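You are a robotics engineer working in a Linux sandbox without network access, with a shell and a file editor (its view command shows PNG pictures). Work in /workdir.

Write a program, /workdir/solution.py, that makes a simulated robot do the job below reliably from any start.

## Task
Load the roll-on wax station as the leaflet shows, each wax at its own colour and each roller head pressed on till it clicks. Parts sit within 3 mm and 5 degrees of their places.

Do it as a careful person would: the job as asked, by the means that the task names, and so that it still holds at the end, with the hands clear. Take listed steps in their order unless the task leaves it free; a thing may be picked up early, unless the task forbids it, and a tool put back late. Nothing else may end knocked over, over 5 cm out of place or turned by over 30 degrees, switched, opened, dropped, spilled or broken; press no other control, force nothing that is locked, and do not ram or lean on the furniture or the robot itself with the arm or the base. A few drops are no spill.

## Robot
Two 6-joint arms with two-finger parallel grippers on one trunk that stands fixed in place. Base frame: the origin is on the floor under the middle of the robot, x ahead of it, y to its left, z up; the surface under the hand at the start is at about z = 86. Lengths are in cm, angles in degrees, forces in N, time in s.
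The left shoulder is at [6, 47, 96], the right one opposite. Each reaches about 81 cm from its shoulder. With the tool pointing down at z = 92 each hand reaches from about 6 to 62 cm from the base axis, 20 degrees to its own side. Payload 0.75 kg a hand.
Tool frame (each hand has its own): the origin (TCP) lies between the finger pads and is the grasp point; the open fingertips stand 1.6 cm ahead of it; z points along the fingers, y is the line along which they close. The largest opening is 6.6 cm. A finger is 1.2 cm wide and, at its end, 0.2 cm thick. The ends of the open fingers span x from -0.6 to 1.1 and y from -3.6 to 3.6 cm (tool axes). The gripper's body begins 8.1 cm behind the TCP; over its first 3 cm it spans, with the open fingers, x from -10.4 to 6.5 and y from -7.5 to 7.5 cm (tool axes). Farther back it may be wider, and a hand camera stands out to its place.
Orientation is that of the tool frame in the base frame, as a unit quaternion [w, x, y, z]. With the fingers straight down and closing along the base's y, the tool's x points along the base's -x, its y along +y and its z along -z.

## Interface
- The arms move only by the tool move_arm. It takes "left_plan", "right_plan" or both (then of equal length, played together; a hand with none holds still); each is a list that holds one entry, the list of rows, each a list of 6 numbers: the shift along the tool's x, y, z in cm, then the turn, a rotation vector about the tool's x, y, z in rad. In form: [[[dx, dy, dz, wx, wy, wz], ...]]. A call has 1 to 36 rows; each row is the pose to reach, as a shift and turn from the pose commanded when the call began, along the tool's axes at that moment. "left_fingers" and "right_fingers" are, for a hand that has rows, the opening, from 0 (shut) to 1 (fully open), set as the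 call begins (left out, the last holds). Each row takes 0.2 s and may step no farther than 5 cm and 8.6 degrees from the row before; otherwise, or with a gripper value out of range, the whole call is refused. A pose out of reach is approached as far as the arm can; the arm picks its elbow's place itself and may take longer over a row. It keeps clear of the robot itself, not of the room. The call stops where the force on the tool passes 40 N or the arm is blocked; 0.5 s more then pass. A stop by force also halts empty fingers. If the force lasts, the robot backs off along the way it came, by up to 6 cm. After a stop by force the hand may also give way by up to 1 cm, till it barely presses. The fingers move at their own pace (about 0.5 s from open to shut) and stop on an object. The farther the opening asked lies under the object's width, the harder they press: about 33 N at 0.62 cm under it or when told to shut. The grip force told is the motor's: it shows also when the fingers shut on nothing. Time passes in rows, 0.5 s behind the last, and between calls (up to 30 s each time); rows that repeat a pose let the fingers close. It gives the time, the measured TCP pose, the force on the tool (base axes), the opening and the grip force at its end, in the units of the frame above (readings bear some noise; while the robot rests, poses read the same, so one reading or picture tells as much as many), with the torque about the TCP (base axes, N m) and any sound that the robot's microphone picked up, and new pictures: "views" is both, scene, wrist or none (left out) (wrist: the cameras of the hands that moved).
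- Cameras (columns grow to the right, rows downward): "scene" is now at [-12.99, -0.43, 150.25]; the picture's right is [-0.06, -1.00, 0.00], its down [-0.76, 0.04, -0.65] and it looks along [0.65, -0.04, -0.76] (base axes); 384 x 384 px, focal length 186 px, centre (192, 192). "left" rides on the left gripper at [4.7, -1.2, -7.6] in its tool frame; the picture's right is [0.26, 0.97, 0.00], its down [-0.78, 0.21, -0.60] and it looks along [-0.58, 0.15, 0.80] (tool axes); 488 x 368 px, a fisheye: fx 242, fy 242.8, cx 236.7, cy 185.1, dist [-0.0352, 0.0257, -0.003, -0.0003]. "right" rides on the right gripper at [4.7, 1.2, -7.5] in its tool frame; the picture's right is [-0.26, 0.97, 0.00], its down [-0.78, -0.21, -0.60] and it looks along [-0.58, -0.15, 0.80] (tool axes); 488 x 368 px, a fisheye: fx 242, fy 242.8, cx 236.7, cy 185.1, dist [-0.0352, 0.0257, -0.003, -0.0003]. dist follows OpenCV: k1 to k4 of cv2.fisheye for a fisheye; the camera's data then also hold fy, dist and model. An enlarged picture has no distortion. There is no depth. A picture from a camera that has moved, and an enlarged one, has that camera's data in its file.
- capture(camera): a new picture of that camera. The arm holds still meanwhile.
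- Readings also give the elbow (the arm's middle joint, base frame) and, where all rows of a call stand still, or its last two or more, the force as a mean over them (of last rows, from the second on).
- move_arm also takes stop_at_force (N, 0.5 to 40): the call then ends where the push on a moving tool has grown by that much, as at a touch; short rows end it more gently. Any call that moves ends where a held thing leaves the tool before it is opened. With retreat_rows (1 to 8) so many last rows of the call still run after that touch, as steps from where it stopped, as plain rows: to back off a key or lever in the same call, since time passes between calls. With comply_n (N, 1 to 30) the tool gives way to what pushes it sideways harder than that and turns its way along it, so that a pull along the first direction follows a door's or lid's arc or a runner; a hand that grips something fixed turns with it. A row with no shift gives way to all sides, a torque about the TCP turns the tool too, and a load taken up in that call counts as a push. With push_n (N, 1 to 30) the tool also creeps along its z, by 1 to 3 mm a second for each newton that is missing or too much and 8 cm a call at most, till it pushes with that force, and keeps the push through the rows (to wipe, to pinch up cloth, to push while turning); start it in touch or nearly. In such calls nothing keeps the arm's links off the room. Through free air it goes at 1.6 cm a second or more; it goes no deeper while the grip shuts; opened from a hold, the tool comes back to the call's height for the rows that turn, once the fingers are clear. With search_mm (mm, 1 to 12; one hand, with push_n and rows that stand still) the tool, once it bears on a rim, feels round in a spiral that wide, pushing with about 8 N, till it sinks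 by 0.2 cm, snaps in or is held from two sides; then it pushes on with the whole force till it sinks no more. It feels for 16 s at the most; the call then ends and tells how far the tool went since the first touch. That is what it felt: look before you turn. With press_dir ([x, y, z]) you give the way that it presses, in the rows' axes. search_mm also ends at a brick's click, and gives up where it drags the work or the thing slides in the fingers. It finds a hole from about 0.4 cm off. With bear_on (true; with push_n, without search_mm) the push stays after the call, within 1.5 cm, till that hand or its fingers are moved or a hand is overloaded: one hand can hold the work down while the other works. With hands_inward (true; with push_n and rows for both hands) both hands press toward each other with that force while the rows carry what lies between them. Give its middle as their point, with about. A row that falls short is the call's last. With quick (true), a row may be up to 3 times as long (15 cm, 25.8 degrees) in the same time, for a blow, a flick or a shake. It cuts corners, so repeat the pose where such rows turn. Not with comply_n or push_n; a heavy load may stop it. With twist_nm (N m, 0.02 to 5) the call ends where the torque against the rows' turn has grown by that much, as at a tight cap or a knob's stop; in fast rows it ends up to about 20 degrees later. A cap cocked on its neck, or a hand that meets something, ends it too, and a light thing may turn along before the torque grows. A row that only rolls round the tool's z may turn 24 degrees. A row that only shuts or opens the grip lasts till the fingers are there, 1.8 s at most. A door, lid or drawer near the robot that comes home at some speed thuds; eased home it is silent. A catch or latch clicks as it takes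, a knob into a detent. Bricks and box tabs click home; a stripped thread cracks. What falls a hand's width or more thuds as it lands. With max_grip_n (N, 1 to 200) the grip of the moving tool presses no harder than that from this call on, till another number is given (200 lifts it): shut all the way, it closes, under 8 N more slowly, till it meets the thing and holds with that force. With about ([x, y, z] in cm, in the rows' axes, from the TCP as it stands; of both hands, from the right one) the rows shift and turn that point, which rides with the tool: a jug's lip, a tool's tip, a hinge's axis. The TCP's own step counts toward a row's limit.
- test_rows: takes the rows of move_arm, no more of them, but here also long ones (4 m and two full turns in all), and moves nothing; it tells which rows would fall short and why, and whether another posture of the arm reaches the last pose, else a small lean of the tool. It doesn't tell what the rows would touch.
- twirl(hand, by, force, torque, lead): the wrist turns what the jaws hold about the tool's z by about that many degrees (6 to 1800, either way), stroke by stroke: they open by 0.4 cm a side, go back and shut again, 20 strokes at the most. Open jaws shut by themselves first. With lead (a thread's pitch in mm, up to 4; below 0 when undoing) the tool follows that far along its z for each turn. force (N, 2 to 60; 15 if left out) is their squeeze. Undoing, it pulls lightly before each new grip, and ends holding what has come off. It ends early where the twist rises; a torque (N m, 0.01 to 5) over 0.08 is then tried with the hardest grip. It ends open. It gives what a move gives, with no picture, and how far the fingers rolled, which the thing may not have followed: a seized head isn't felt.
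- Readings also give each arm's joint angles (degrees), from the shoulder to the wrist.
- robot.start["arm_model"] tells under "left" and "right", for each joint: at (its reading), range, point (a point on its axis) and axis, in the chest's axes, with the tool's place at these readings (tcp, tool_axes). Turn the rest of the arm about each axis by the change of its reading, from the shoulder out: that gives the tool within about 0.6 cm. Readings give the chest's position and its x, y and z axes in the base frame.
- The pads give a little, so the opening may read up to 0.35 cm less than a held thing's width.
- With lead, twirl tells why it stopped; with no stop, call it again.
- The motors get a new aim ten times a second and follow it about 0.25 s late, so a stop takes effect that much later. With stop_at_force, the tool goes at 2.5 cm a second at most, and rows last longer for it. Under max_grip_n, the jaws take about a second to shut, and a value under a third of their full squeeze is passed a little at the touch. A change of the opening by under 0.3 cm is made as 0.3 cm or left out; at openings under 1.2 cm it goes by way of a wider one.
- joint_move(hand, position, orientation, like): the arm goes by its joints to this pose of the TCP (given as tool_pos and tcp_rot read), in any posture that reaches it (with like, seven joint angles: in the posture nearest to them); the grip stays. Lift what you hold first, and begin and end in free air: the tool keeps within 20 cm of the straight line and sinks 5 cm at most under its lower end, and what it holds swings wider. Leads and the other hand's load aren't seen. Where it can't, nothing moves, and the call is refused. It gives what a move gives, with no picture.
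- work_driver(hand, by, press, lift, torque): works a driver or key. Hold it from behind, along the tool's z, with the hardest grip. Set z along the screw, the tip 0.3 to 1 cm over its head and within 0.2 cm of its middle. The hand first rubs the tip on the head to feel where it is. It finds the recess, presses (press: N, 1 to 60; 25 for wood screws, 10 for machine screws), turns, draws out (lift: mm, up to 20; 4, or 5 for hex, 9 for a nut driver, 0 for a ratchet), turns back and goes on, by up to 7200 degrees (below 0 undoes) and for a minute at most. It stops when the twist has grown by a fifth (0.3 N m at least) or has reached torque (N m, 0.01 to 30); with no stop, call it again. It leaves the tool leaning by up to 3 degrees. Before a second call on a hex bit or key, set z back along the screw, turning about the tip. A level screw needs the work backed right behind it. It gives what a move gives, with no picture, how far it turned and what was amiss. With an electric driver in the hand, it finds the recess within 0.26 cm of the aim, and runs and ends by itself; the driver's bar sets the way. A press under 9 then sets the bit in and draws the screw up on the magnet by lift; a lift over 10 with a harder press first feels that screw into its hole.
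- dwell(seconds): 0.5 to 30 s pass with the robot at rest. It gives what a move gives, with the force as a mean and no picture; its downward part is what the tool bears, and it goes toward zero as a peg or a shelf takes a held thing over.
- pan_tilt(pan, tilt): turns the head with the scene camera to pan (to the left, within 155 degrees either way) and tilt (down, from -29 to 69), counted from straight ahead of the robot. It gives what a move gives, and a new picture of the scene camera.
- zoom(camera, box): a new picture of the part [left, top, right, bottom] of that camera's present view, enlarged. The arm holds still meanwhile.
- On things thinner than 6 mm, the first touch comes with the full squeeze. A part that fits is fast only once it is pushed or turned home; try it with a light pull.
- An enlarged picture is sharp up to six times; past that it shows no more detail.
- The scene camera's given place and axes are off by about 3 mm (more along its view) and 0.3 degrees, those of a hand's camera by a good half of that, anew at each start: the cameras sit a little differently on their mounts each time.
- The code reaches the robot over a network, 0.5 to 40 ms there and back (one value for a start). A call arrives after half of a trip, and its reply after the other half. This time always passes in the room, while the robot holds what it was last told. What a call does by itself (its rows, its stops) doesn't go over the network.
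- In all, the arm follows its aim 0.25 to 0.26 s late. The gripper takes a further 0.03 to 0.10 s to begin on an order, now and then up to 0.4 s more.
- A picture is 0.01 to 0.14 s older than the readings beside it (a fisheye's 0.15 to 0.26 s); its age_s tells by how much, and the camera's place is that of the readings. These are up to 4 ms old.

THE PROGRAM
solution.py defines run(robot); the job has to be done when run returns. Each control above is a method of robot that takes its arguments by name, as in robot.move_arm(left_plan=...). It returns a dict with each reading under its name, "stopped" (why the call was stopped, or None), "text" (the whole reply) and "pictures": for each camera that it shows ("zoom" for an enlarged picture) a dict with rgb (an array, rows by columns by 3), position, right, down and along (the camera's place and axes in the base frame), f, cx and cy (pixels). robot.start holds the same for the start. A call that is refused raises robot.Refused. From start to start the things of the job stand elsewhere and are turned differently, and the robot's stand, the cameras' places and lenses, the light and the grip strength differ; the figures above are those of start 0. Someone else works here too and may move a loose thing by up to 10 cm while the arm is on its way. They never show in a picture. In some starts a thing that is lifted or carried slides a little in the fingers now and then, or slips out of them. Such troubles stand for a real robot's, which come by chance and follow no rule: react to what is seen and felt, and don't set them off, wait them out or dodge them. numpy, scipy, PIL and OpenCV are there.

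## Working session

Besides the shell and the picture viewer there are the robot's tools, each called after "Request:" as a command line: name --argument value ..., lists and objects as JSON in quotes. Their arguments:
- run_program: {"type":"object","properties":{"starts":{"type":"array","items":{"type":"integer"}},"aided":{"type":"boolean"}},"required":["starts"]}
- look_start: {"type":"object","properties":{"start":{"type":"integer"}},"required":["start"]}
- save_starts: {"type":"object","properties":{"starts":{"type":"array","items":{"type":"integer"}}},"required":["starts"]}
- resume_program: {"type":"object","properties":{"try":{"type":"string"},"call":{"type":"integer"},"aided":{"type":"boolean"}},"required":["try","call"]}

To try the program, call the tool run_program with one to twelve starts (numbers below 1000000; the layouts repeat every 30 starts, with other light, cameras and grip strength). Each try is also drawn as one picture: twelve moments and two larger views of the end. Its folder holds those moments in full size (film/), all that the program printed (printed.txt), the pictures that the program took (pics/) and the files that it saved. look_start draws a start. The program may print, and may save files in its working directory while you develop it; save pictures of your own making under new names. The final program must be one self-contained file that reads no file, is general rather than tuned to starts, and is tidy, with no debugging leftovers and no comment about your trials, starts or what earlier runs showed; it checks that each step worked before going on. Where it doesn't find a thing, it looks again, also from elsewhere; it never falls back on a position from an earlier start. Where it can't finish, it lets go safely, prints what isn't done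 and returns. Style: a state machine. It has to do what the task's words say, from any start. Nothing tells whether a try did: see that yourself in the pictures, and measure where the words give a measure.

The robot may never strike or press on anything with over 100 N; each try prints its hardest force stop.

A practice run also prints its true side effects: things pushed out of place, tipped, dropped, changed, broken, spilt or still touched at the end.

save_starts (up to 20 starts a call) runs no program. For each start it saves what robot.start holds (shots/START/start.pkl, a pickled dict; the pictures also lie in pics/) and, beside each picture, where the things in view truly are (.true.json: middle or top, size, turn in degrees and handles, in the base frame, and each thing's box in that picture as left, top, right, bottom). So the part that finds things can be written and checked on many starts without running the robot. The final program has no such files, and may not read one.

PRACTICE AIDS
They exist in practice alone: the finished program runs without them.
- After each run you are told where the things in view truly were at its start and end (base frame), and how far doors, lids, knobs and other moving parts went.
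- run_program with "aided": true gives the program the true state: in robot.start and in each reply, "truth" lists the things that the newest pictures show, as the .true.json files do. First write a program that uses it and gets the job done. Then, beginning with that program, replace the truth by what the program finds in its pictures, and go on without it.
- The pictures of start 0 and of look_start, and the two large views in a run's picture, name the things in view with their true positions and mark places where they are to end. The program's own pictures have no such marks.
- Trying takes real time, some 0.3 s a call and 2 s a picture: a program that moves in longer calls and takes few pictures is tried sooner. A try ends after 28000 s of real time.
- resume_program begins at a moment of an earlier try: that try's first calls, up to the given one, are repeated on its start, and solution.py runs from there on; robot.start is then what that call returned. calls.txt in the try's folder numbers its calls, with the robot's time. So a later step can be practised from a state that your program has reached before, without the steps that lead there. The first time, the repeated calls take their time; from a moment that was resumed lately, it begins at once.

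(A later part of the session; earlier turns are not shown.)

```bash
cd /workdir; cat dev/c_vision.py dev/d_kin.py
```

```text
# ---------------------------------------------------------------- fitting models to pictures

HUES = {"honey": (41, 9, 16), "rose": (337, 14, 24), "azulene": (211, 14, 24)}   # hue, full and last distance


class Frame:
    """A pose, relative to a parent frame, with the shape that sits there."""

    def __init__(self, T, shape=(), parent=None, name=""):
        self.T, self.shape, self.parent, self.name = T, shape, parent, name

    @property
    def world(self):
        return self.T if self.parent is None else self.parent.world @ self.T

    def rides_on(self, other):
        return self is other or (self.parent is not None and self.parent.rides_on(other))

    def attach(self, parent):
        world = self.world
        self.parent, self.T = parent, world if parent is None else inv(parent.world) @ world

    def hides(self, eye, points):
        back = inv(self.world)
        eye, points = apply(back, eye), apply(back, points)
        hidden = np.zeros(len(points), bool)
        for solid in self.shape:
            hidden |= solid.hides(eye, points)
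        return hidden


class View:
    """A picture, the frame of its camera, and the cue maps drawn from it."""

    def __init__(self, picture, camera):
        self.camera = camera
        self.rgb = cv2.GaussianBlur(picture["rgb"].astype(np.float32), (0, 0), 0.8)
        self.size = np.array(self.rgb.shape[1::-1])
        self.f = np.array([picture["f"], picture.get("fy", picture["f"])])
        self.middle = np.array([picture["cx"], picture["cy"]]) - 0.5
        self.dist = picture.get("dist")
        self.maps = {}

    def project(self, points):
        """Pixels of points that are given in the camera's frame."""
        if self.dist is None:
            return points[..., :2] / np.maximum(points[..., 2:], 0.5) * self.f + self.middle
        radius = np.maximum(np.linalg.norm(points[..., :2], axis=-1, keepdims=True), 1e-9)
        angle = np.minimum(np.arctan2(radius, points[..., 2:]), 1.6)
        bent = angle * (1 + sum(k * angle ** (2 * n + 2) for n, k in enumerate(self.dist)))
        return points[..., :2] / radius * bent * self.f + self.middle

    def pixels(self, points):
        return self.project(apply(inv(self.camera.world), points))

    def inside(self, pixels, border=3):
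        ok = ((pixels > border) & (pixels < self.size - 1 - border)).all(-1)
        if self.dist is not None:
            ok &= np.linalg.norm(pixels - self.middle, axis=-1) < 225
        return ok

    def cue(self, name, blur=0):
        """A map that is higher, by about 1, on the inner side of edges of that kind."""
        if (name, blur) not in self.maps:
            self.maps[name, blur] = cv2.GaussianBlur(self.cue(name), (0, 0), blur) if blur else self.draw_cue(name)
        return self.maps[name, blur]

    def draw_cue(self, name):
        r, g, b = np.moveaxis(self.rgb, 2, 0)
        if name in HUES:
            hue, saturation, value = np.moveaxis(cv2.cvtColor(self.rgb / 255, cv2.COLOR_RGB2HSV), 2, 0)
            middle, full, last = HUES[name]
            off = np.abs((hue - middle + 180) % 360 - 180)
            cue = (1 - ramp(off, full, last)) * ramp(saturation, 0.2, 0.38) * ramp(value, 0.15, 0.3)
        elif name == "green":
            cue = ramp(g - (r + b) / 2 - np.maximum(r - b, 0) / 2, 1, 12)
        else:
            gain = {"white": 1 / 30, "hole": -1 / 30, "dark": -1 / 50, "clear": 1 / 20, "any": 1 / 30, "faint": 1 / 20}
            cue = self.rgb.min(2) * gain[name]
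        return cue.astype(np.float32)


def look_up(image, pixels):
    flat = pixels.reshape(-1, pixels.shape[-2], 2).astype(np.float32)
    values = cv2.remap(image, flat, None, cv2.INTER_LINEAR, borderMode=cv2.BORDER_REPLICATE)
    return values.reshape(pixels.shape[:-1] + image.shape[2:])


class Edges:
    """The model edges of some bodies that one view should show."""

    def __init__(self, view, bodies, blockers):
        self.view = view
        camera = view.camera.world
        eye = camera[:3, 3]
        rows = [(np.zeros((0, 3)),) * 3 + (np.zeros(0, str), np.zeros(0, int))]
        for k, body in enumerate(bodies):
            T = body.world
            for solid in body.shape:
                for p, t, o, cue in solid.edges(apply(inv(T), eye)):
                    rows.append((apply(T, p), t @ T[:3, :3].T, o @ T[:3, :3].T, np.full(len(p), cue), np.full(len(p), k)))
        points, tangents, outward, cues, owners = (np.concatenate(column) for column in zip(*rows))
        seen = view.inside(view.pixels(points)) & ((points - eye) @ camera[:3, 2] > 1.0)
        for blocker in blockers:
            seen[seen] = ~blocker.hides(eye, points[seen])
        pixels = view.pixels(points)
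        along = unit(view.pixels(points + 0.02 * tangents) - pixels)
        normals = np.c_[-along[:, 1], along[:, 0]]
        normals *= np.sign(((view.pixels(points + 0.02 * outward) - pixels) * normals).sum(1))[:, None]
        self.bodies, self.points, self.cues, self.owners = bodies, points[seen], cues[seen], owners[seen]
        self.pixels, self.normals = pixels[seen], normals[seen]
        self.scale = view.f[0] / np.linalg.norm(self.points - eye, axis=1)

    def __len__(self):
        return len(self.points)

    def jacobian(self, frames):
        """How the pixels move with a small shift and turn of each of the frames."""
        slopes = np.stack([(self.view.pixels(self.points + 0.01 * e) - self.pixels) / 0.01 for e in np.eye(3)], -1)
        blocks = []
        for frame in frames:
            sign = np.array([body.rides_on(frame) for body in self.bodies], float)[self.owners]
            sign -= self.view.camera.rides_on(frame)
            T = frame.world
            axes, arms = T[:3, :3].T, self.points - T[:3, 3]
            motion = np.concatenate([np.broadcast_to(axes, (len(self), 3, 3)), np.cross(axes, arms[:, None])], 1)
            blocks.append(sign[:, None, None] * slopes @ motion.transpose(0, 2, 1))
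        return np.concatenate(blocks, 2)

    def contrast(self, pixels, reach):
        """How well edges at these pixels (..., n, 2) would fit, from what lies reach pixels to their sides."""
        score = np.zeros(pixels.shape[:-1], np.float32)
        for cue in set(self.cues):
            on = self.cues == cue
            image, step = self.view.cue(cue, round(reach / 2, 1)), reach * self.normals[on]
            fall = look_up(image, pixels[..., on, :] - step) - look_up(image, pixels[..., on, :] + step)
            score[..., on] = 0.4 * np.minimum(np.abs(fall), 1) if cue in ("any", "faint") else np.clip(fall, -0.3, 1)
        return score * self.view.inside(pixels, 0)

    def candidates(self, reach):
        """Offsets along the normals at which the picture has a fitting edge, and their worth."""
        offsets = np.arange(-reach - 3, reach + 4.0)
        lines = self.pixels[:, None] + offsets[:, None] * self.normals[:, None]
        aside = 1.2 * np.c_[-self.normals[:, 1], self.normals[:, 0]][:, None]
        colour = sum(look_up(self.view.rgb, lines + k * aside) for k in (-1, 0, 1)) / 3
        slope = np.linalg.norm(colour[:, 2:] - colour[:, :-2], axis=2) / 2
        before, peak, after = slope[:, 1:-3], slope[:, 2:-2], slope[:, 3:-1]
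        worth = peak ** 2 / (peak ** 2 + 4.0 ** 2) * (peak > before) * (peak >= after) * self.view.inside(lines[:, 3:-3], 1)
        for cue in set(self.cues):
            on = self.cues == cue
            profile = look_up(self.view.cue(cue), lines[on])
            fall = profile[:, :-6] - profile[:, 6:]
            worth[on] *= 0.5 if cue in ("any", "faint") else 0.03 + ramp(fall, 0.05, 0.6)
        exact = offsets[3:-3] + 0.5 * np.clip((after - before) / np.maximum(2 * peak - before - after, 1e-6), -1, 1)
        best = np.argsort(-worth, axis=1)[:, :4]
        return np.take_along_axis(exact, best, 1), np.take_along_axis(worth, best, 1)


def sweep(views, bodies, blockers, frame, sigma, reaches=(6, 3), count=1500):
    """Moves a frame to the pose nearby at which the edges meet most contrast. Returns the mean contrast."""
    random, score = np.random.default_rng(0), 0.0
    edges = [e for e in (Edges(view, bodies, blockers) for view in views) if len(e)]
    if not edges:
        return score
    slopes = [e.jacobian([frame]).astype(np.float32) for e in edges]
    trials = np.vstack([np.zeros(6), random.normal(size=(count, 6)) * sigma])
    for reach in [reaches[0]] + list(reaches) + [reaches[-1]]:
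        scores = sum(e.contrast(e.pixels + (J @ trials.T).transpose(2, 0, 1), reach).sum(1) for e, J in zip(edges, slopes))
        scores = scores / sum(map(len, edges))
        order = np.argsort(-scores + 0.002 * ((trials / sigma) ** 2).sum(1))[:count // 30]
        best, score = trials[order], scores[order[0]]
        noise = random.multivariate_normal(np.zeros(6), 0.3 * np.cov(best.T) + np.diag(0.03 * sigma) ** 2, count // 2)
        trials = np.vstack([best, best[(len(best) * random.random(len(noise)) ** 2).astype(int)] + noise])
    frame.T = frame.T @ from_vector(best[0])
    return score


def refine(views, bodies, blockers, priors, reaches=(8, 5, 3)):
    """Fits frames to the edges in the views. priors maps each frame to its expected pose and spread.

    Returns, for each body, how many of its edge points were found and how many should show.
    """
    frames = list(priors)
    stiffness = np.concatenate([priors[f][1] for f in frames]) ** -2.0
    tally = {}
    for reach in reaches:
        edges = [e for e in (Edges(view, bodies, blockers) for view in views) if len(e)]
        tally = {body: np.zeros(2) for body in bodies}
        if not edges:
            break
        J = np.concatenate([np.einsum("ni,nij->nj", e.normals, e.jacobian(frames)) for e in edges])
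        offsets, worth = (np.concatenate(column) for column in zip(*[e.candidates(reach + 2) for e in edges]))
        noise = np.concatenate([np.hypot(0.45, 0.025 * e.scale) for e in edges])
        away = np.concatenate([to_vector(inv(priors[f][0]) @ f.T) for f in frames])
        step = np.zeros(len(away))
        for width in reach * np.array([0.6, 0.5, 0.4, 0.3, 0.25, 0.2, 0.2]):
            miss = offsets - (J @ step)[:, None]
            share = worth * np.exp(-0.5 * (miss / np.hypot(width, noise)[:, None]) ** 2)
            share /= share.sum(1, keepdims=True) + 0.15
            weight = share.sum(1) / noise ** 2 / 4
            normal = (J.T * weight) @ J + np.diag(stiffness)
            step += np.linalg.solve(normal, J.T @ ((share * miss).sum(1) / noise ** 2 / 4) - stiffness * (away + step))
        variance = np.diag(np.linalg.inv(normal))
        for k, frame in enumerate(frames):
            frame.T = frame.T @ from_vector(step[6 * k:6 * k + 6])
            frame.doubt = np.sqrt(variance[6 * k:6 * k + 6])
        owners = np.concatenate([e.owners for e in edges])
        found = (worth * (np.abs(miss) < 2.2 * noise[:, None])).max(1) > 0.2
        tally = {body: np.array([found[owners == k].sum(), (owners == k).sum()]) for k, body in enumerate(bodies)}
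    return tally


# ---------------------------------------------------------------- the arm's linkage
# Joint angles: swivel, upper arm from upright, elbow, forearm roll, wrist pitch, tool roll.

UPPER_ARM, FOREARM, WRIST_TO_TCP, UPPER_ARM_BEND = 30.59, 30.0, 19.98, 11.31
JOINT_LOW = np.array([-175, -104, 20, -175, -105, -175.0])
JOINT_HIGH = np.array([175, 70, 178, 175, 126, 175.0])


def turn_y(degrees):
    c, s = np.cos(np.radians(degrees)), np.sin(np.radians(degrees))
    return np.array([[c, 0, s], [0, 1, 0], [-s, 0, c]])


def turn_z(degrees):
    c, s = np.cos(np.radians(degrees)), np.sin(np.radians(degrees))
    return np.array([[c, -s, 0], [s, c, 0], [0, 0, 1]])


def linkage(shoulder, q):
    """The tool's pose, and the axis and a point of each joint."""
    swivel = turn_z(q[0])
    elbow = shoulder + UPPER_ARM * (swivel @ turn_y(q[1] + UPPER_ARM_BEND))[:, 2]
    forearm = swivel @ turn_y(q[1] + q[2]) @ turn_z(q[3])
    wrist = elbow + FOREARM * forearm[:, 2]
    R = forearm @ turn_y(q[4]) @ turn_z(q[5])
    axes = np.array([UP, swivel[:, 1], swivel[:, 1], forearm[:, 2], forearm[:, 1], R[:, 2]])
    return pose(R, wrist + WRIST_TO_TCP * R[:, 2]), axes, np.array([shoulder, shoulder, elbow, wrist, wrist, wrist])


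def joints_for(shoulder, T):
    """Joint angles for a tool pose, with the elbow up and the wrist bent down; None out of reach."""
    reach = T[:3, 3] - WRIST_TO_TCP * T[:3, 2] - shoulder
    span = np.linalg.norm(reach)
    if not 10 < span < UPPER_ARM + FOREARM:
        return None
    bend = np.degrees(np.arccos((span ** 2 - UPPER_ARM ** 2 - FOREARM ** 2) / (2 * UPPER_ARM * FOREARM)))
    rise = np.degrees(np.arccos((span ** 2 + UPPER_ARM ** 2 - FOREARM ** 2) / (2 * UPPER_ARM * span)))
    q0 = np.degrees(np.arctan2(reach[1], reach[0]))
    q1 = np.degrees(np.arccos(reach[2] / span)) - rise - UPPER_ARM_BEND
    q2 = bend + UPPER_ARM_BEND
    W = (turn_z(q0) @ turn_y(q1 + q2)).T @ T[:3, :3]
    wrist = np.degrees([np.arctan2(W[1, 2], W[0, 2]), np.arccos(np.clip(W[2, 2], -1, 1)), np.arctan2(W[2, 1], -W[2, 0])])
    return np.r_[q0, q1, q2, wrist]
```

```bash
cd /workdir; cat dev/e_arm.py dev/dbg.py dev/exp_common.py dev/x1.py tools.py layouts.py; cat runs/007_start3/printed.txt | head -150
```

```text
# ---------------------------------------------------------------- the arm

FULL_OPENING = 6.6
FRICTION = np.array([0.25, 0.45, 0.35, 0.4, 0.5, 0.3])     # how far each joint trails its command


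def camera_pose(picture):
    u, _, v = np.linalg.svd(np.c_[picture["right"], picture["down"], picture["along"]])
    return pose(u @ v, picture["position"])


class Arm:
    """One arm. Its moves are given in true poses; it makes up for what the joints misread."""

    def __init__(self, robot, side):
        start = robot.start
        self.robot, self.side = robot, side
        self.shoulder = np.array(start["arm_model"][side]["point"][1]) + start["chest position"]
        self.sightings = []
        self.tool = Frame(np.eye(4), name=side)
        self.note(start)
        self.command = self.read
        self.lens = start["pictures"][side]
        self.camera = Frame(inv(self.read) @ camera_pose(self.lens), parent=self.tool)
        self.note(start)

    def note(self, reply):
        w, x, y, z = reply[self.side + "_tcp_rot"]
        self.reply = reply
        self.read = pose(Rotation.from_quat([x, y, z, w]).as_matrix(), reply[self.side + "_tool_pos"])
        self.q = joints_for(self.shoulder, self.read)
        self.opening = reply[self.side + "_grip_width"]
        self.force = np.array(reply[self.side + "_contact_force"])
        self.tool.T = linkage(self.shoulder, self.q + self.misreading(self.q))[0]
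        self.tool.shape = [Hull(finger_corners(s, self.opening), 0.15) for s in (1, -1)]

    def misreading(self, q):
        """True less read joint angles near the posture q, from where the cameras found the tool."""
        if not self.sightings:
            return np.zeros(6)
        postures, errors = (np.array(column) for column in zip(*self.sightings))

        def smooth(at):
            weights = 1 / (20.0 ** 2 + ((postures - at)[:, :5] ** 2).sum(1)) ** 2
            return weights @ errors / weights.sum()
        nearness = np.exp(-((postures[-1] - q)[:5] ** 2).sum() / (2 * 20.0 ** 2))
        return smooth(q) + nearness * (errors[-1] - smooth(postures[-1]))

    def sighted(self):
        """Takes the tool's frame, just fitted to pictures, as its true pose."""
        q = joints_for(self.shoulder, self.tool.T)
        if q is not None:
            self.sightings.append((self.q, q - self.q))

    def reading_for(self, T):
        q = joints_for(self.shoulder, T)
        return q - self.misreading(q - self.misreading(q))

    def send(self, commands, opening=None, **options):
        """Plays commanded joint angles as rows."""
        if opening is not None:
            options[self.side + "_fingers"] = min(1.0, opening / FULL_OPENING)
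        poses = [linkage(self.shoulder, q)[0] for q in commands]
        rows = [to_vector(inv(self.command) @ T).tolist() for T in poses]
        reply = self.robot.move_arm(**{self.side + "_plan": [rows]}, **options)
        self.command = poses[-1]
        self.note(reply)
        return reply
import pickle,sys,json
sys.path.insert(0,'/workdir')
from tools import mont
np.set_printoptions(precision=2, suppress=True, linewidth=170)
def campose(p): 
    U,_,V=np.linalg.svd(np.c_[p['right'],p['down'],p['along']]); return pose(U@V,p['position'])
def readpose(r,h):
    q=r[h+'_tcp_rot']; return pose(Rotation.from_quat(q[1:]+q[:1]).as_matrix(), r[h+'_tool_pos'])
def wdiff(A,B): return np.r_[B[:3,3]-A[:3,3], np.degrees(Rotation.from_matrix(B[:3,:3]@A[:3,:3].T).as_rotvec())]
def overlay(view,bodies,blockers,k=2,crop=None):
    im=cv2.resize(view.rgb[...,::-1].clip(0,255).astype(np.uint8),None,fx=k,fy=k,interpolation=cv2.INTER_CUBIC)
    e=Edges(view,bodies,blockers)
    for p in e.pixels: cv2.circle(im,tuple(np.round(((p+.5)*k-.5)*8).astype(int)),8,(0,0,255),-1,cv2.LINE_AA,3)
    return im
def tcol(n): return 'honey' if 'honey' in n or 'yellow' in n else 'rose' if 'rose' in n or 'pink' in n else 'azulene'
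def truth_frames(things):
    out=[]
    for t in things:
        n=t['name']
        if 'size' not in t: continue
        sh=dock_shape() if 'dock' in n else tray_shape() if 'parts tray' in n else heater_shape() if 'cartridge' in n else refill_shape(tcol(n)) if 'refill' in n else head_shape(tcol(n)) if 'roller head' in n else cover_shape() if 'dust' in n else None
        if sh is None: continue
        R=rot('z',t['yaw'])@rot('x',t['tilt'])
        f=Frame(pose(R,t['centre'])@shift(0,0,-t['size'][2]/2),sh,name=n); f.t=t
        out.append(f)
    return out
import time
def down(p,heading=0,tilt=0): return pose(rot('z',heading)@rot('y',180-tilt),p)
def goto(a,T,hold=2,**kw):
    q0=joints_for(a.shoulder,a.command); q1=a.reading_for(T); d,an=gap(a.command,linkage(a.shoulder,q1)[0])
    n=int(max(d/2.0,an/4.5,np.abs(q1-q0).max()/5,1)+.99); s=(1-np.cos(np.pi*np.arange(1,n+1)/n))/2
    Q=[q0+(q1-q0)*k for k in s]+[q1]*hold
    for i in range(0,len(Q),25): r=a.send(Q[i:i+25],**kw)
    return r
def zoom(robot,name,lens,camera,points,least,margin=8):
    uv=View(lens,camera).pixels(np.array(points,float)); lo,hi=uv.min(0)-margin,uv.max(0)+margin
    size=np.array(lens['rgb'].shape[1::-1]); side=min(max(least,(hi-lo).max()),size.min())
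    c=np.clip((lo+hi)/2-side/2,0,size-side)
    p=robot.zoom(camera=name,box=[int(v) for v in np.r_[c,c+side]])['pictures']['zoom']
    v=View(p,camera); v.picture=p; return v
def first_sight(robot,a,B):
    v=View(robot.capture(camera=a.side)['pictures'][a.side],a.camera)
    F=Frame(np.eye(4),[Hull(finger_corners(s,a.opening,False)) for s in (1,-1)],a.tool); M=a.camera.T.copy(); sg=spread(.15,.15,.2,.2,.2,.2)
    sweep([v],[F],[],a.camera,1.3*sg,(4,2),500); t=refine([v],[F],[],{a.camera:(M,sg)},(5,3)); print('mount',t[F],a.camera.T[:3,3]-M[:3,3])
    T0=a.tool.T.copy()
    for k in (1,2): s=sweep([v],B,B+[a.tool],a.tool,spread(1.2,1.2,1,3,3,3)/k,(10,5,3),3000)
    t=refine([v],B,B+[a.tool],{a.tool:(T0,spread(2,2,2,5,5,5))}); a.sighted(); print('first',s,sum(t.values()),a.sightings[-1][1])
def run(robot):
    B=truth_frames(robot.start['truth']); log=[]
    A={h:Arm(robot,h) for h in ('left','right')}
    dock=[b for b in B if 'dock' in b.name][0]; tray=[b for b in B if 'tray' in b.name][0]
    goto(A['right'],down([28,-25,112],30,0))
    goto(A['left'],down([34,22,110],-60,10))
    for a in A.values(): first_sight(robot,a,B)
    def see(a,tag,boxes=((110,5,350,245),)):
        T0=a.tool.T.copy(); V=[]; P=[]
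        for bx in boxes:
            p=robot.zoom(camera=a.side,box=list(bx))['pictures']['zoom']; V.append(View(p,a.camera)); P.append(p)
        sweep(V,B,B+[a.tool],a.tool,spread(.4,.4,.4,1,1,1),(10,5),600)
        t=refine(V,B,B+[a.tool],{a.tool:(T0,spread(1,1,1,2,2,2))}); a.sighted()
        qc=joints_for(a.shoulder,a.command)
        print(a.side,tag,'q',a.q.round(1),'lag',qc-a.q,'mis',a.sightings[-1][1],sum(t.values()))
        log.append((a.side,tag,qc,a.q,a.tool.T.copy(),a.camera.T.copy(),P,a.force))
    def wave(a):
        q0=joints_for(a.shoulder,a.command)
        for k in list(range(1,9))+list(range(7,-9,-1))+list(range(-7,1)):
            a.send([q0+k*np.array([.15,.15,-.2,.3,.3,.3])]*3); see(a,f'w{k}')
    a=A['left']; c=dock.T[:3,3]
    for d,hd,tl in [((0,0,14),-90,25),((0,4,10),-20,10),((0,-3,11),-60,25),((3,0,12),0,0),((0,3,9),-90,25)]:
        goto(a,down(c+d,hd,tl)); see(a,'dock')
    wave(a)
    goto(a,down([25,40,116],-20,0))
    a=A['right']
    for b in B:
        if b in (dock,tray): continue
        for hd,tl in [(20,10),(80,25)]:
            p=b.T[:3,3].copy(); p[2]=102.5
            if joints_for(a.shoulder,down(p,hd,tl)) is None or np.linalg.norm(down(p,hd,tl)@[0,0,-20,1]-np.r_[a.shoulder,1])>57: continue
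            goto(a,down(p,hd,tl)); see(a,b.name[:6].replace(' ','_'),((110,5,350,245),(170,50,300,180)))
    goto(a,down([36,-12,102.5],80,25)); wave(a)
    pickle.dump((robot.start,log),open('log.pkl','wb'))
import sys, numpy as np, cv2
def mont(files, out, cols=2, scale=1.0):
    ims=[cv2.imread(f) if isinstance(f,str) else f for f in files]
    ims=[cv2.resize(i,None,fx=scale,fy=scale,interpolation=cv2.INTER_CUBIC if scale>=1 else cv2.INTER_AREA) for i in ims]
    h=max(i.shape[0] for i in ims); w=max(i.shape[1] for i in ims)
    rows=(len(ims)+cols-1)//cols
    M=np.zeros((rows*h,cols*w,3),np.uint8)
    for k,i in enumerate(ims):
        M[(k//cols)*h:(k//cols)*h+i.shape[0],(k%cols)*w:(k%cols)*w+i.shape[1]]=i
    cv2.imwrite(out,M)
if __name__=='__main__':
    mont(sys.argv[4:],sys.argv[1],int(sys.argv[2]),float(sys.argv[3]))
import json,pickle,numpy as np,cv2
def things(s):
    th={}
    for c in ['scene','left','right']:
        for t in json.load(open(f'/workdir/shots/{s}/pics/000_{c}.true.json'))['things']:
            if 'size' in t: th[(t['name'],tuple(t['centre']))]=t
    return list(th.values())
if __name__=='__main__':
    from tools import mont
    ims=[]
    for s in range(20):
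        S=3.6
        im=np.full((200,500,3),255,np.uint8)
        def P(x,y): return (int((80-y)*S*16),int((70-x)*S*16))
        n=0
        for t in things(s):
            c=t['centre'];t.setdefault('yaw',0);t.setdefault('tilt',0);a=np.radians(t['yaw']);sz=list(t['size'])
            if t['tilt']>45: sz[1]=sz[2]
            u=np.array([np.cos(a),np.sin(a)]);v=np.array([-u[1],u[0]])
            pts=np.array([P(*(np.array(c[:2])+i*u*sz[0]/2+j*v*sz[1]/2)) for i,j in [(1,1),(1,-1),(-1,-1),(-1,1)]],np.int32)
            nm=t['name']
            col=(0,160,220) if 'honey' in nm or 'yellow' in nm else (180,80,240) if 'rose' in nm or 'pink' in nm else (220,100,0) if 'azul' in nm or 'blue' in nm else (0,160,0) if 'dock' in nm else (0,0,0) if 'heater' in nm else (160,160,160)
            if 'refill' in nm: cv2.fillPoly(im,[pts],col,cv2.LINE_AA,4)
            else: cv2.polylines(im,[pts],True,col,2 if t['tilt']>45 else 1,cv2.LINE_AA,4)
            if 'dock' in nm: cv2.line(im,P(*c[:2]),P(*(np.array(c[:2])-v*8)),col,1,cv2.LINE_AA,4)
            if t['tilt']>5 and 'head' not in nm: print(s,nm,t['tilt'])
            if any(w in nm for w in ['refill','cartridge','head','cover']): n+=1
            if 'dock' in nm or 'tray' in nm or 'leaflet' in nm: print(s,nm[:12],c,t['yaw'],end=' | ')
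        print(n)
        cv2.line(im,P(20,0),P(70,0),(200,200,200),1,cv2.LINE_AA,4)
        cv2.putText(im,str(s),(5,195),0,0.6,(0,0,0),1)
        cv2.rectangle(im,(0,0),(499,199),(0,0,0),1)
        ims.append(im)
    mont(ims,'v/a.png',3,1.0)
mount [191 192] [ 0.34 -0.04 -0.26]
first 0.5863355 [ 932 1257] [ 0.75 -0.44  0.36 -1.64 -0.2  -2.46]
mount [191 192] [-0.01  0.18  0.01]
first 0.48331276 [601 904] [ 0.75 -0.12  0.08  0.87 -0.47  0.35]
left dock q [-14.9  -3.7 110.3 -24.8  70.1  86.7] lag [ 0.04 -0.69  0.28  0.47 -0.31 -0.1 ] mis [ 0.75 -0.05 -0.09 -1.49  0.27 -2.6 ] [ 929 1323]
left dock q [-22.   -6.5 118.3   1.2  58.5   1.2] lag [-0.33 -0.62  0.06  0.65  0.13 -0.37] mis [ 2.39  1.32 -2.61 -4.16  3.91  0.02] [242 336]
left dock q [-25.3  -8.1 122.  -16.9  45.9  48.1] lag [-0.51 -0.66  0.13  0.89 -0.16 -0.77] mis [ 0.71 -0.3   0.27 -1.69 -0.15 -2.43] [427 517]
left dock q [-26.3   5.1  99.6   1.6  74.7 -23.1] lag [-0.31  0.26 -0.49  0.75  0.17 -0.58] mis [ 0.31 -0.98  1.12 -1.02 -1.09 -3.53] [330 337]
left dock q [ -9.6  -1.7 118.5 -26.9  62.6  96.7] lag [-0.05 -0.76  0.06  0.7  -0.1  -0.46] mis [ 0.83 -0.21  0.03 -1.54  0.28 -2.51] [ 724 1003]
left w1 q [ -9.5  -1.7 118.6 -26.9  62.7  96.9] lag [-0.07 -0.57 -0.2   1.    0.16 -0.33] mis [ 0.85 -0.08 -0.19 -1.45  0.52 -2.6 ] [689 997]
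left w2 q [ -9.5  -1.7 118.6 -26.4  63.1  97. ] lag [ 0.08 -0.41 -0.4   0.8  -0.01 -0.18] mis [ 0.86 -0.09 -0.17 -1.42  0.52 -2.75] [663 990]
left w3 q [ -9.1  -1.8 118.6 -26.4  63.3  97.8] lag [-0.09 -0.22 -0.54  1.06  0.13 -0.63] mis [ 0.79 -0.1  -0.06 -1.46  0.38 -2.63] [715 993]
left w4 q [ -9.1  -1.8 118.5 -25.8  63.6  97.7] lag [ 0.05 -0.06 -0.74  0.77  0.1  -0.24] mis [ 0.85 -0.12 -0.09 -1.51  0.36 -2.6 ] [736 985]
left w5 q [ -8.7  -1.8 118.4 -25.8  64.1  98.5] lag [-0.19  0.08 -0.82  1.08 -0.04 -0.72] mis [ 0.82 -0.07 -0.18 -1.46  0.58 -2.69] [634 990]
left w6 q [ -8.7  -1.7 118.1 -25.4  64.3  98.6] lag [-0.07  0.17 -0.7   0.94 -0.02 -0.54] mis [ 0.8  -0.11 -0.17 -1.39  0.48 -2.77] [619 978]
left w7 q [ -8.5  -1.8 118.1 -24.9  64.4  98.8] lag [-0.09  0.4  -0.88  0.77  0.17 -0.5 ] mis [ 0.78 -0.07 -0.19 -1.45  0.48 -2.76] [629 969]
left w8 q [ -8.4  -1.4 117.6 -24.6  65.   99.2] lag [-0.11  0.16 -0.58  0.81 -0.09 -0.6 ] mis [ 0.82 -0.21  0.01 -1.5   0.28 -2.57] [720 960]
left w7 q [ -8.4  -1.4 117.5 -24.6  64.9  98.8] lag [-0.21 -0.02 -0.31  0.51 -0.32 -0.44] mis [ 0.82 -0.21  0.02 -1.49  0.27 -2.6 ] [714 960]
left w6 q [ -8.4  -1.4 117.6 -25.   64.4  98.8] lag [-0.35 -0.12 -0.16  0.63 -0.13 -0.78] mis [ 0.81 -0.1  -0.11 -1.52  0.43 -2.68] [704 975]
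left w5 q [ -8.8  -1.4 117.6 -25.1  64.1  98.2] lag [-0.14 -0.31  0.05  0.39 -0.04 -0.49] mis [ 0.82 -0.23  0.04 -1.5   0.24 -2.62] [706 964]
left w4 q [ -8.9  -1.4 117.5 -25.5  64.   98. ] lag [-0.23 -0.47  0.27  0.45 -0.3  -0.57] mis [ 0.88 -0.15 -0.03 -1.6   0.43 -2.48] [722 988]
left w3 q [ -8.9  -1.5 118.  -26.   63.5  97.9] lag [-0.37 -0.56 -0.02  0.73 -0.06 -0.76] mis [ 0.86 -0.12 -0.08 -1.54  0.43 -2.5 ] [680 982]
left w2 q [ -9.   -1.5 118.1 -26.1  63.4  97.5] lag [-0.37 -0.71  0.14  0.54 -0.28 -0.65] mis [ 0.79 -0.19 -0.01 -1.45  0.32 -2.73] [719 980]
left w1 q [ -9.2  -1.5 118.3 -26.5  63.2  97. ] lag [-0.37 -0.85  0.16  0.57 -0.36 -0.46] mis [ 0.83 -0.03 -0.27 -1.39  0.67 -2.72] [576 983]
left w0 q [ -9.2  -1.8 118.7 -26.7  62.6  96.9] lag [-0.47 -0.62 -0.1   0.53 -0.04 -0.65] mis [ 0.87 -0.25  0.07 -1.62  0.27 -2.37] [753 993]
left w-1 q [ -9.4  -1.8 118.7 -27.2  62.5  96.7] lag [-0.42 -0.78  0.1   0.7  -0.31 -0.74] mis [ 0.83 -0.26  0.09 -1.49  0.2  -2.47] [ 738 1017]
left w-2 q [ -9.5  -1.8 118.7 -27.1  62.5  96.4] lag [-0.47 -0.93  0.32  0.31 -0.63 -0.72] mis [ 0.87 -0.3   0.17 -1.61  0.14 -2.35] [ 745 1019]
left w-3 q [ -9.6  -2.  119.  -27.8  61.9  96.3] lag [-0.5  -0.89  0.23  0.65 -0.27 -0.95] mis [ 0.79 -0.26  0.09 -1.52  0.21 -2.61] [ 760 1037]
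left w-4 q [ -9.9  -2.3 119.3 -28.2  61.5  96. ] lag [-0.41 -0.78  0.08  0.78 -0.18 -0.92] mis [ 0.86 -0.19 -0.01 -1.5   0.35 -2.54] [ 768 1041]
left w-5 q [-10.1  -2.2 119.3 -28.2  61.5  95.3] lag [-0.3  -1.    0.35  0.46 -0.44 -0.55] mis [ 0.83 -0.3   0.09 -1.5   0.23 -2.58] [ 771 1040]
left w-6 q [-10.2  -2.7 119.8 -28.5  60.8  95.1] lag [-0.35 -0.64  0.01  0.51 -0.05 -0.66] mis [ 0.83 -0.07 -0.14 -1.41  0.45 -2.62] [ 730 1044]
left w-7 q [-10.4  -2.7 119.9 -28.9  60.6  95. ] lag [-0.35 -0.8   0.14  0.62 -0.19 -0.83] mis [ 0.79 -0.22 -0.03 -1.36  0.34 -2.74] [ 703 1052]
left w-8 q [-10.5  -2.8 120.  -29.2  60.5  94.6] lag [-0.39 -0.85  0.2   0.62 -0.41 -0.77] mis [ 0.81 -0.21 -0.04 -1.39  0.3  -2.59] [ 772 1057]
left w-7 q [-10.5  -2.8 120.  -29.2  60.5  94.6] lag [-0.23 -0.67 -0.04  0.93 -0.1  -0.47] mis [ 0.8  -0.17 -0.07 -1.39  0.33 -2.64] [ 719 1059]
left w-6 q [-10.5  -2.8 120.  -29.2  60.9  95.2] lag [-0.11 -0.56 -0.15  1.19 -0.16 -0.75] mis [ 0.79 -0.22  0.02 -1.42  0.25 -2.69] [ 759 1068]
left w-5 q [-10.5  -2.9 120.  -28.5  60.9  94.8] lag [ 0.06 -0.32 -0.38  0.8   0.07 -0.06] mis [ 0.93 -0.2   0.03 -1.59  0.33 -2.36] [ 789 1056]
left w-4 q [-10.2  -2.8 119.9 -28.1  61.4  95.6] lag [-0.11 -0.25 -0.52  0.69 -0.05 -0.53] mis [ 0.81 -0.23 -0.02 -1.42  0.27 -2.72] [ 790 1057]
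left w-3 q [-10.   -2.9 119.8 -28.   61.7  96. ] lag [-0.13 -0.01 -0.59  0.94 -0.1  -0.68] mis [ 0.83 -0.13 -0.09 -1.46  0.37 -2.57] [ 783 1061]
left w-2 q [ -9.9  -2.9 119.7 -27.5  61.8  95.9] lag [-0.06  0.15 -0.64  0.71  0.11 -0.31] mis [ 0.81 -0.1  -0.11 -1.44  0.46 -2.67] [ 697 1051]
left w-1 q [ -9.7  -2.8 119.5 -27.5  62.1  96.8] lag [-0.12  0.23 -0.7   1.    0.1  -0.87] mis [ 0.83 -0.11 -0.14 -1.44  0.51 -2.74] [ 738 1052]
left w0 q [ -9.8  -2.7 119.1 -27.1  62.6  96.7] lag [ 0.08  0.19 -0.53  0.84 -0.08 -0.41] mis [ 0.88 -0.28  0.13 -1.59  0.15 -2.47] [ 781 1041]
right honey_ q [50.9 23.1 65.3 -5.7 84.2 31.6] lag [ 0.3   0.43 -0.79 -0.48 -0.23  0.22] mis [-0.26 -0.42  0.75  1.36 -0.82 -0.52] [1090 1205]
right honey_ q [ 44.3  16.1  80.   14.5  65.5 -39.6] lag [-0.1  -1.07  0.18  0.16 -0.12 -0.23] mis [-0.54 -0.84  1.25  1.83 -1.35 -0.85] [1125 1716]
right dust_c q [43.3 -1.3 99.4 -4.6 73.8 24. ] lag [ 0.14 -0.75  0.29 -0.87  0.17  0.64] mis [-0.22 -0.32  0.39  1.35 -0.55 -0.45] [ 955 1087]
right dust_c q [ 31.9  -6.5 108.1  19.8  63.9 -55.1] lag [ 0.16 -0.59  0.12 -0.47 -0.18  0.45] mis [-0.7  -0.65  0.79  1.96 -1.03 -1.07] [1897 2442]
right dust_c q [40.   6.8 88.7 -4.4 75.5 20.9] lag [ 0.22  0.62 -0.85 -0.59  0.37  0.24] mis [-0.49 -0.16  0.22  1.62 -0.4  -0.89] [791 875]
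right dust_c q [ 30.2   4.   96.3  19.5  66.4 -55.7] lag [ 0.04 -0.93  0.3  -0.31 -0.43 -0.05] mis [-0.66 -0.75  1.02  1.89 -1.22 -0.95] [1555 1974]
right cartri q [44.8 31.4 51.4 -5.  89.  24.7] lag [ 0.41 -0.14  0.39 -0.59 -0.56  0.56] mis [-0.4  -1.04  1.78  1.46 -1.54 -0.63] [632 734]
right cartri q [ 37.8  24.4  67.9  16.   71.7 -44.9] lag [-0.14 -1.27  0.2   0.1  -0.13 -0.53] mis [-0.59 -0.84  1.39  1.91 -1.53 -1.03] [ 868 1036]
right azulen q [ 51.4  26.5  62.6  11.4  70.6 -30.6] lag [ 0.24  0.16 -0.24 -0.51 -0.48  0.31] mis [-0.49 -0.94  1.62  1.7  -1.69 -0.94] [1151 1624]
right dust_c q [35.6 19.  72.7 -3.6 80.1 15.9] lag [-0.01 -1.19  0.46 -0.66  0.01  0.37] mis [-0.73 -0.17  0.28  2.01 -0.48 -1.19] [398 426]
right dust_c q [ 26.4  14.8  82.   20.   71.3 -58.2] lag [ 0.11 -1.08  0.18 -0.5  -0.45  0.15] mis [-0.73 -0.82  1.24  2.   -1.38 -1.15] [1022 1209]
right yellow q [64.5 22.5 65.8 -8.4 85.3 44.8] lag [ 0.24  0.16 -0.09 -0.14 -0.18  0.51] mis [-0.17 -0.7   1.24  1.29 -1.17 -0.45] [1322 1519]
right yellow q [ 58.3  12.9  84.5   9.   61.5 -24.7] lag [ 0.01 -1.13  0.39 -0.07 -0.34 -0.12] mis [-0.44 -0.76  1.24  1.73 -1.4  -0.69] [ 960 1473]
right pink_r q [52.3  9.3 86.3 -6.5 77.  33.4] lag [ 0.05 -0.83  0.12 -0.56  0.27  0.09] mis [-0.29 -0.58  0.91  1.46 -0.97 -0.69] [1161 1294]
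right pink_r q [ 43.2   2.3  98.2  15.3  61.9 -42. ] lag [-0.07 -0.76  0.19  0.13 -0.17 -0.44] mis [-0.45 -0.84  1.16  1.74 -1.35 -0.8 ] [1364 2120]
right w1 q [ 43.4   7.   91.4  15.5  63.2 -41.5] lag [ 0.25  0.58 -0.7  -0.2   0.45  0.28] mis [-0.41 -0.88  1.29  1.62 -1.53 -0.59] [ 876 1504]
right w2 q [ 43.8   7.4  90.7  15.6  64.  -40.6] lag [ 0.06  0.33 -0.27 -0.03 -0.14 -0.28] mis [-0.43 -0.85  1.26  1.49 -1.48 -0.75] [1113 1539]
right w3 q [ 43.8   7.4  90.7  15.8  64.1 -40.6] lag [ 0.18  0.49 -0.46  0.03  0.15  0.06] mis [-0.45 -0.88  1.31  1.69 -1.54 -0.76] [ 945 1532]
right w4 q [ 43.9   7.5  90.7  16.2  64.4 -40.5] lag [ 0.28  0.5  -0.63 -0.01  0.15  0.22] mis [-0.5  -0.88  1.32  1.83 -1.5  -0.82] [ 889 1534]
right w5 q [ 43.9   7.7  90.5  16.7  64.9 -40.3] lag [ 0.36  0.45 -0.65 -0.27 -0.05  0.29] mis [-0.41 -0.81  1.19  1.59 -1.43 -0.63] [1083 1526]
right w6 q [ 44.2   7.8  90.4  16.8  64.9 -39.8] lag [ 0.27  0.5  -0.68  0.01  0.16  0.17] mis [-0.49 -0.86  1.28  1.74 -1.48 -0.82] [1117 1517]
right w7 q [ 44.3   8.1  90.1  17.2  65.3 -39.6] lag [ 0.29  0.4  -0.58 -0.11  0.14  0.24] mis [-0.46 -0.82  1.19  1.7  -1.38 -0.76] [ 999 1510]
right w8 q [ 44.5   8.1  89.9  17.2  65.4 -39.4] lag [ 0.25  0.46 -0.63  0.13  0.32  0.35] mis [-0.48 -0.86  1.26  1.81 -1.46 -0.74] [1052 1511]
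right w7 q [ 44.5   8.2  89.9  17.4  65.4 -39.5] lag [ 0.12  0.3  -0.41 -0.29 -0.    0.1 ] mis [-0.45 -0.88  1.28  1.75 -1.48 -0.7 ] [ 939 1513]
right w6 q [ 44.5   8.2  89.8  17.   65.4 -39.4] lag [-0.05  0.13 -0.11 -0.23 -0.25 -0.26] mis [-0.47 -0.87  1.31  1.77 -1.54 -0.81] [1050 1507]
right w5 q [ 44.5   8.1  89.9  16.7  65.  -39.6] lag [-0.2   0.05 -0.06 -0.2  -0.18 -0.33] mis [-0.5  -0.78  1.15  1.79 -1.31 -0.77] [1061 1505]
right w4 q [ 44.2   8.2  89.8  16.4  65.  -40. ] lag [-0.08 -0.16  0.24 -0.23 -0.51 -0.28] mis [-0.48 -0.82  1.21  1.79 -1.41 -0.85] [1172 1512]
right w3 q [ 44.    8.1  89.9  16.2  64.8 -40.4] lag [-0.04 -0.28  0.36 -0.38 -0.64 -0.15] mis [-0.43 -0.81  1.19  1.64 -1.4  -0.69] [1088 1521]
right w2 q [ 43.8   8.2  90.   15.9  64.5 -41. ] lag [ 0.   -0.47  0.46 -0.32 -0.57  0.12] mis [-0.45 -0.86  1.29  1.74 -1.53 -0.76] [1044 1524]
right w1 q [ 43.4   8.1  90.4  15.9  64.  -41.8] lag [ 0.3  -0.58  0.32 -0.62 -0.37  0.61] mis [-0.46 -0.84  1.22  1.75 -1.42 -0.73] [1042 1515]
right w0 q [ 43.4   8.1  90.4  15.5  63.6 -41.5] lag [ 0.17 -0.71  0.44 -0.51 -0.27  0.04] mis [-0.43 -0.81  1.16  1.6  -1.31 -0.64] [1032 1472]
right w-1 q [ 43.4   8.1  90.6  15.   63.4 -41.7] lag [-0.02 -0.82  0.51 -0.37 -0.38 -0.07] mis [-0.48 -0.78  1.11  1.71 -1.29 -0.67] [1061 1472]
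right w-2 q [ 43.1   8.1  90.8  15.   62.9 -42.4] lag [ 0.13 -0.98  0.49 -0.62 -0.23  0.32] mis [-0.51 -0.83  1.2   1.77 -1.4  -0.73] [1039 1480]
right w-3 q [ 43.1   8.   91.1  14.4  62.7 -42.4] lag [ 0.02 -1.06  0.38 -0.33 -0.32  0.02] mis [-0.49 -0.87  1.28  1.75 -1.51 -0.91] [ 880 1499]
right w-4 q [ 42.9   7.9  91.2  14.4  62.5 -42.9] lag [ 0.05 -1.05  0.43 -0.64 -0.36  0.27] mis [-0.44 -0.77  1.15  1.64 -1.4  -0.7 ] [ 987 1502]
right w-5 q [ 42.6   7.8  91.3  14.3  62.3 -43.3] lag [ 0.16 -1.11  0.54 -0.82 -0.51  0.37] mis [-0.48 -0.8   1.17  1.73 -1.4  -0.81] [ 975 1493]
right w-6 q [ 42.6   7.5  91.6  13.6  61.9 -43.4] lag [ 0.06 -0.98  0.47 -0.43 -0.36  0.11] mis [-0.47 -0.87  1.3   1.76 -1.53 -0.76] [ 867 1503]
right w-7 q [ 42.5   7.2  92.1  13.6  61.4 -43.7] lag [ 0.02 -0.89  0.18 -0.71 -0.24  0.16] mis [-0.48 -0.86  1.27  1.71 -1.5  -0.76] [1054 1496]
right w-8 q [ 42.4   7.2  92.2  13.1  61.3 -43.8] lag [-0.08 -0.98  0.24 -0.57 -0.35 -0.03] mis [-0.47 -0.87  1.23  1.62 -1.4  -0.74] [ 959 1501]
right w-7 q [ 42.5   7.2  92.2  12.9  61.3 -43.8] lag [ 0.03 -0.81  0.05 -0.   -0.08  0.21] mis [-0.51 -0.86  1.23  1.77 -1.39 -0.77] [1015 1502]
right w-6 q [ 42.5   7.1  92.3  13.4  61.3 -43.8] lag [ 0.19 -0.6  -0.2  -0.18  0.19  0.52] mis [-0.5  -0.8   1.16  1.78 -1.36 -0.76] [1082 1500]
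right w-5 q [ 42.7   7.1  92.2  13.4  61.6 -42.8] lag [ 0.1  -0.47 -0.29  0.11  0.21 -0.21] mis [-0.48 -0.83  1.25  1.76 -1.46 -0.86] [1067 1493]
right w-4 q [ 42.7   7.1  92.1  14.1  62.  -42.9] lag [ 0.27 -0.33 -0.46 -0.34  0.15  0.22] mis [-0.45 -0.9   1.32  1.7  -1.54 -0.73] [ 978 1493]
right w-3 q [ 42.9   7.1  92.1  14.1  62.2 -42.4] lag [ 0.18 -0.15 -0.64 -0.01  0.23 -0.  ] mis [-0.46 -0.86  1.3   1.72 -1.54 -0.82] [ 973 1517]
right w-2 q [ 42.9   7.1  91.9  14.8  62.7 -42.5] lag [ 0.38 -0.02 -0.61 -0.44 -0.01  0.4 ] mis [-0.43 -0.85  1.3   1.69 -1.5  -0.67] [1224 1512]
right w-1 q [ 43.1   7.1  91.7  14.8  62.7 -42. ] lag [ 0.33  0.2  -0.67 -0.14  0.28  0.21] mis [-0.44 -0.85  1.24  1.69 -1.44 -0.79] [ 918 1507]
right w0 q [ 43.2   7.1  91.4  14.8  63.2 -41.6] lag [ 0.3   0.28 -0.53  0.16  0.13  0.18] mis [-0.5  -0.92  1.38  1.83 -1.59 -0.87] [ 878 1516]
```

View /workdir/start0/pics/000_scene.png

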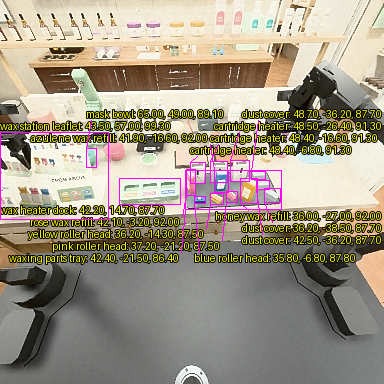

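```bash
cd /workdir; python3 layouts.py; ls runs/007_start3 | head; ls runs/007_start3/pics | head -20; ls runs/003_start0 runs/003_start0/pics; cat shots/3/pics/000_scene.true.json | head -c 1500
```

```text
0 wax heater d [42.2, 14.7, 87.7] -88.0 | 0 wax station  [43.5, 57.0, 99.3] -84.0 | 0 waxing parts [42.4, -21.5, 86.4] -90.0 | 12
1 wax heater d [42.1, 28.5, 87.7] -101.0 | 1 waxing parts [39.7, -7.6, 86.4] -92.0 | 12
2 wax heater d [46.5, 26.3, 87.7] -85.0 | 2 waxing parts [43.7, -12.0, 86.4] -87.0 | 12
3 wax heater d [37.3, 30.7, 87.7] -96.0 | 3 waxing parts [38.7, -5.7, 86.4] -87.0 | 12
4 wax heater d [32.0, 24.7, 87.7] 89.0 | 4 waxing parts [32.8, -13.5, 86.4] -91.0 | 12
5 wax heater d [32.9, 20.7, 87.7] -108.0 | 5 waxing parts [32.4, -19.7, 86.4] -91.0 | 12
6 wax heater d [41.8, 34.5, 87.7] -75.0 | 6 waxing parts [39.0, -5.4, 86.4] -93.0 | 12
7 wax heater d [45.8, 19.5, 87.7] -80.0 | 7 waxing parts [45.0, -17.0, 86.4] -91.0 | 12
8 wax heater d [33.8, 35.2, 87.7] 108.0 | 8 waxing parts [32.9, -3.8, 86.4] -93.0 | 12
9 wax heater d [35.8, 24.7, 87.7] -99.0 | 9 waxing parts [34.4, -14.5, 86.4] -89.0 | 12
10 wax heater d [45.9, 31.9, 87.7] -92.0 | 10 waxing parts [43.9, -5.5, 86.4] -86.0 | 12
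11 wax heater d [36.0, 21.4, 87.7] 69.0 | 11 waxing parts [33.6, -16.0, 86.4] -91.0 | 12
12 wax heater d [37.2, 31.4, 87.7] 111.0 | 12 waxing parts [38.3, -5.6, 86.4] -92.0 | 12
13 wax heater d [43.5, 28.2, 87.7] -93.0 | 13 waxing parts [38.3, -7.4, 86.4] -87.0 | 12
14 wax heater d [35.1, 35.1, 87.7] 108.0 | 14 waxing parts [32.6, -2.7, 86.4] -91.0 | 12
15 wax heater d [38.5, 26.4, 87.7] -92.0 | 15 waxing parts [34.0, -13.1, 86.4] -94.0 | 12
16 wax heater d [33.2, 35.1, 87.7] -89.0 | 16 waxing parts [34.6, -2.9, 86.4] -92.0 | 12
17 wax heater d [39.1, 17.0, 87.7] 83.0 | 17 waxing parts [35.4, -19.1, 86.4] -89.0 | 12
18 wax heater d [42.7, 29.9, 87.7] -95.0 | 18 waxing parts [39.0, -11.4, 86.4] -91.0 | 12
19 wax heater d [32.6, 37.2, 87.7] 91.0 | 19 waxing parts [32.6, -1.6, 86.4] -91.0 | 12
calls.txt
film
film.png
log.pkl
pics
printed.txt
solution.py
000_left.json
000_left.png
000_right.json
000_right.png
000_scene.json
000_scene.png
004_left.json
004_left.png
005_right.json
005_right.png
008_zoom.json
008_zoom.png
010_zoom.json
010_zoom.png
013_zoom.json
013_zoom.png
015_zoom.json
015_zoom.png
019_zoom.json
019_zoom.png
runs/003_start0:
calls.txt
film
film.png
pics
printed.txt
solution.py

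runs/003_start0/pics:
000_left.json
000_left.png
000_right.json
000_right.png
000_scene.json
000_scene.png
001_zoom.json
001_zoom.png
002_zoom.json
002_zoom.png
003_zoom.json
003_zoom.png
004_zoom.json
004_zoom.png
005_scene.json
005_scene.png
006_zoom.json
006_zoom.png
007_zoom.json
007_zoom.png
008_zoom.json
008_zoom.png
{"time_s": 0.0, "things": [{"name": "wax heater dock", "centre": [37.3, 30.7, 87.7], "size": [25.6, 10.8, 3.4], "yaw": -96.0, "tilt": 0, "foot_top_z": [86.0, 89.4], "box": [111, 161, 176, 195]}, {"name": "cartridge heater", "centre": [43.8, 9.3, 91.3], "size": [6.5, 3.7, 9.8], "yaw": -87.0, "tilt": 0, "foot_top_z": [86.4, 96.2], "box": [188, 155, 205, 179]}, {"name": "honey wax refill", "centre": [38.5, -8.5, 92.0], "size": [5.0, 2.2, 11.2], "yaw": -90.0, "tilt": 0, "foot_top_z": [86.4, 97.6], "box": [231, 170, 249, 193]}, {"name": "dust cover", "centre": [34.2, -22.1, 87.7], "size": [5.6, 2.8, 2.6], "yaw": -73.0, "tilt": 0, "foot_top_z": [86.4, 89.0], "box": [264, 196, 282, 206]}, {"name": "cartridge heater", "centre": [44.4, -0.5, 91.3], "size": [6.5, 3.7, 9.8], "yaw": -87.0, "tilt": 0, "foot_top_z": [86.4, 96.2], "box": [211, 157, 230, 180]}, {"name": "rose wax refill", "centre": [37.0, 4.5, 92.0], "size": [5.0, 2.2, 11.2], "yaw": -5.0, "tilt": 0, "foot_top_z": [86.4, 97.6], "box": [202, 166, 211, 194]}, {"name": "dust cover", "centre": [39.5, -20.4, 87.7], "size": [5.6, 2.8, 2.6], "yaw": -87.0, "tilt": 0, "foot_top_z": [86.4, 89.0], "box": [259, 185, 276, 195]}, {"name": "cartridge heater", "centre": [44.9, -10.3, 91.3], "size": [6.5, 3.7, 9.8], "yaw": -87.0, "tilt": 0, "foot_top_z": [86.4, 96.2], "box": [235, 159, 255, 183]}, {"name": "azulene wax refill", "centre": [37.9, -0.9, 92.0], "size": [5.0, 2.2, 11.2], "yaw": -87.0, "tilt": 0, "foot_top_z":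 [86.4, 97.6], "box": 
```

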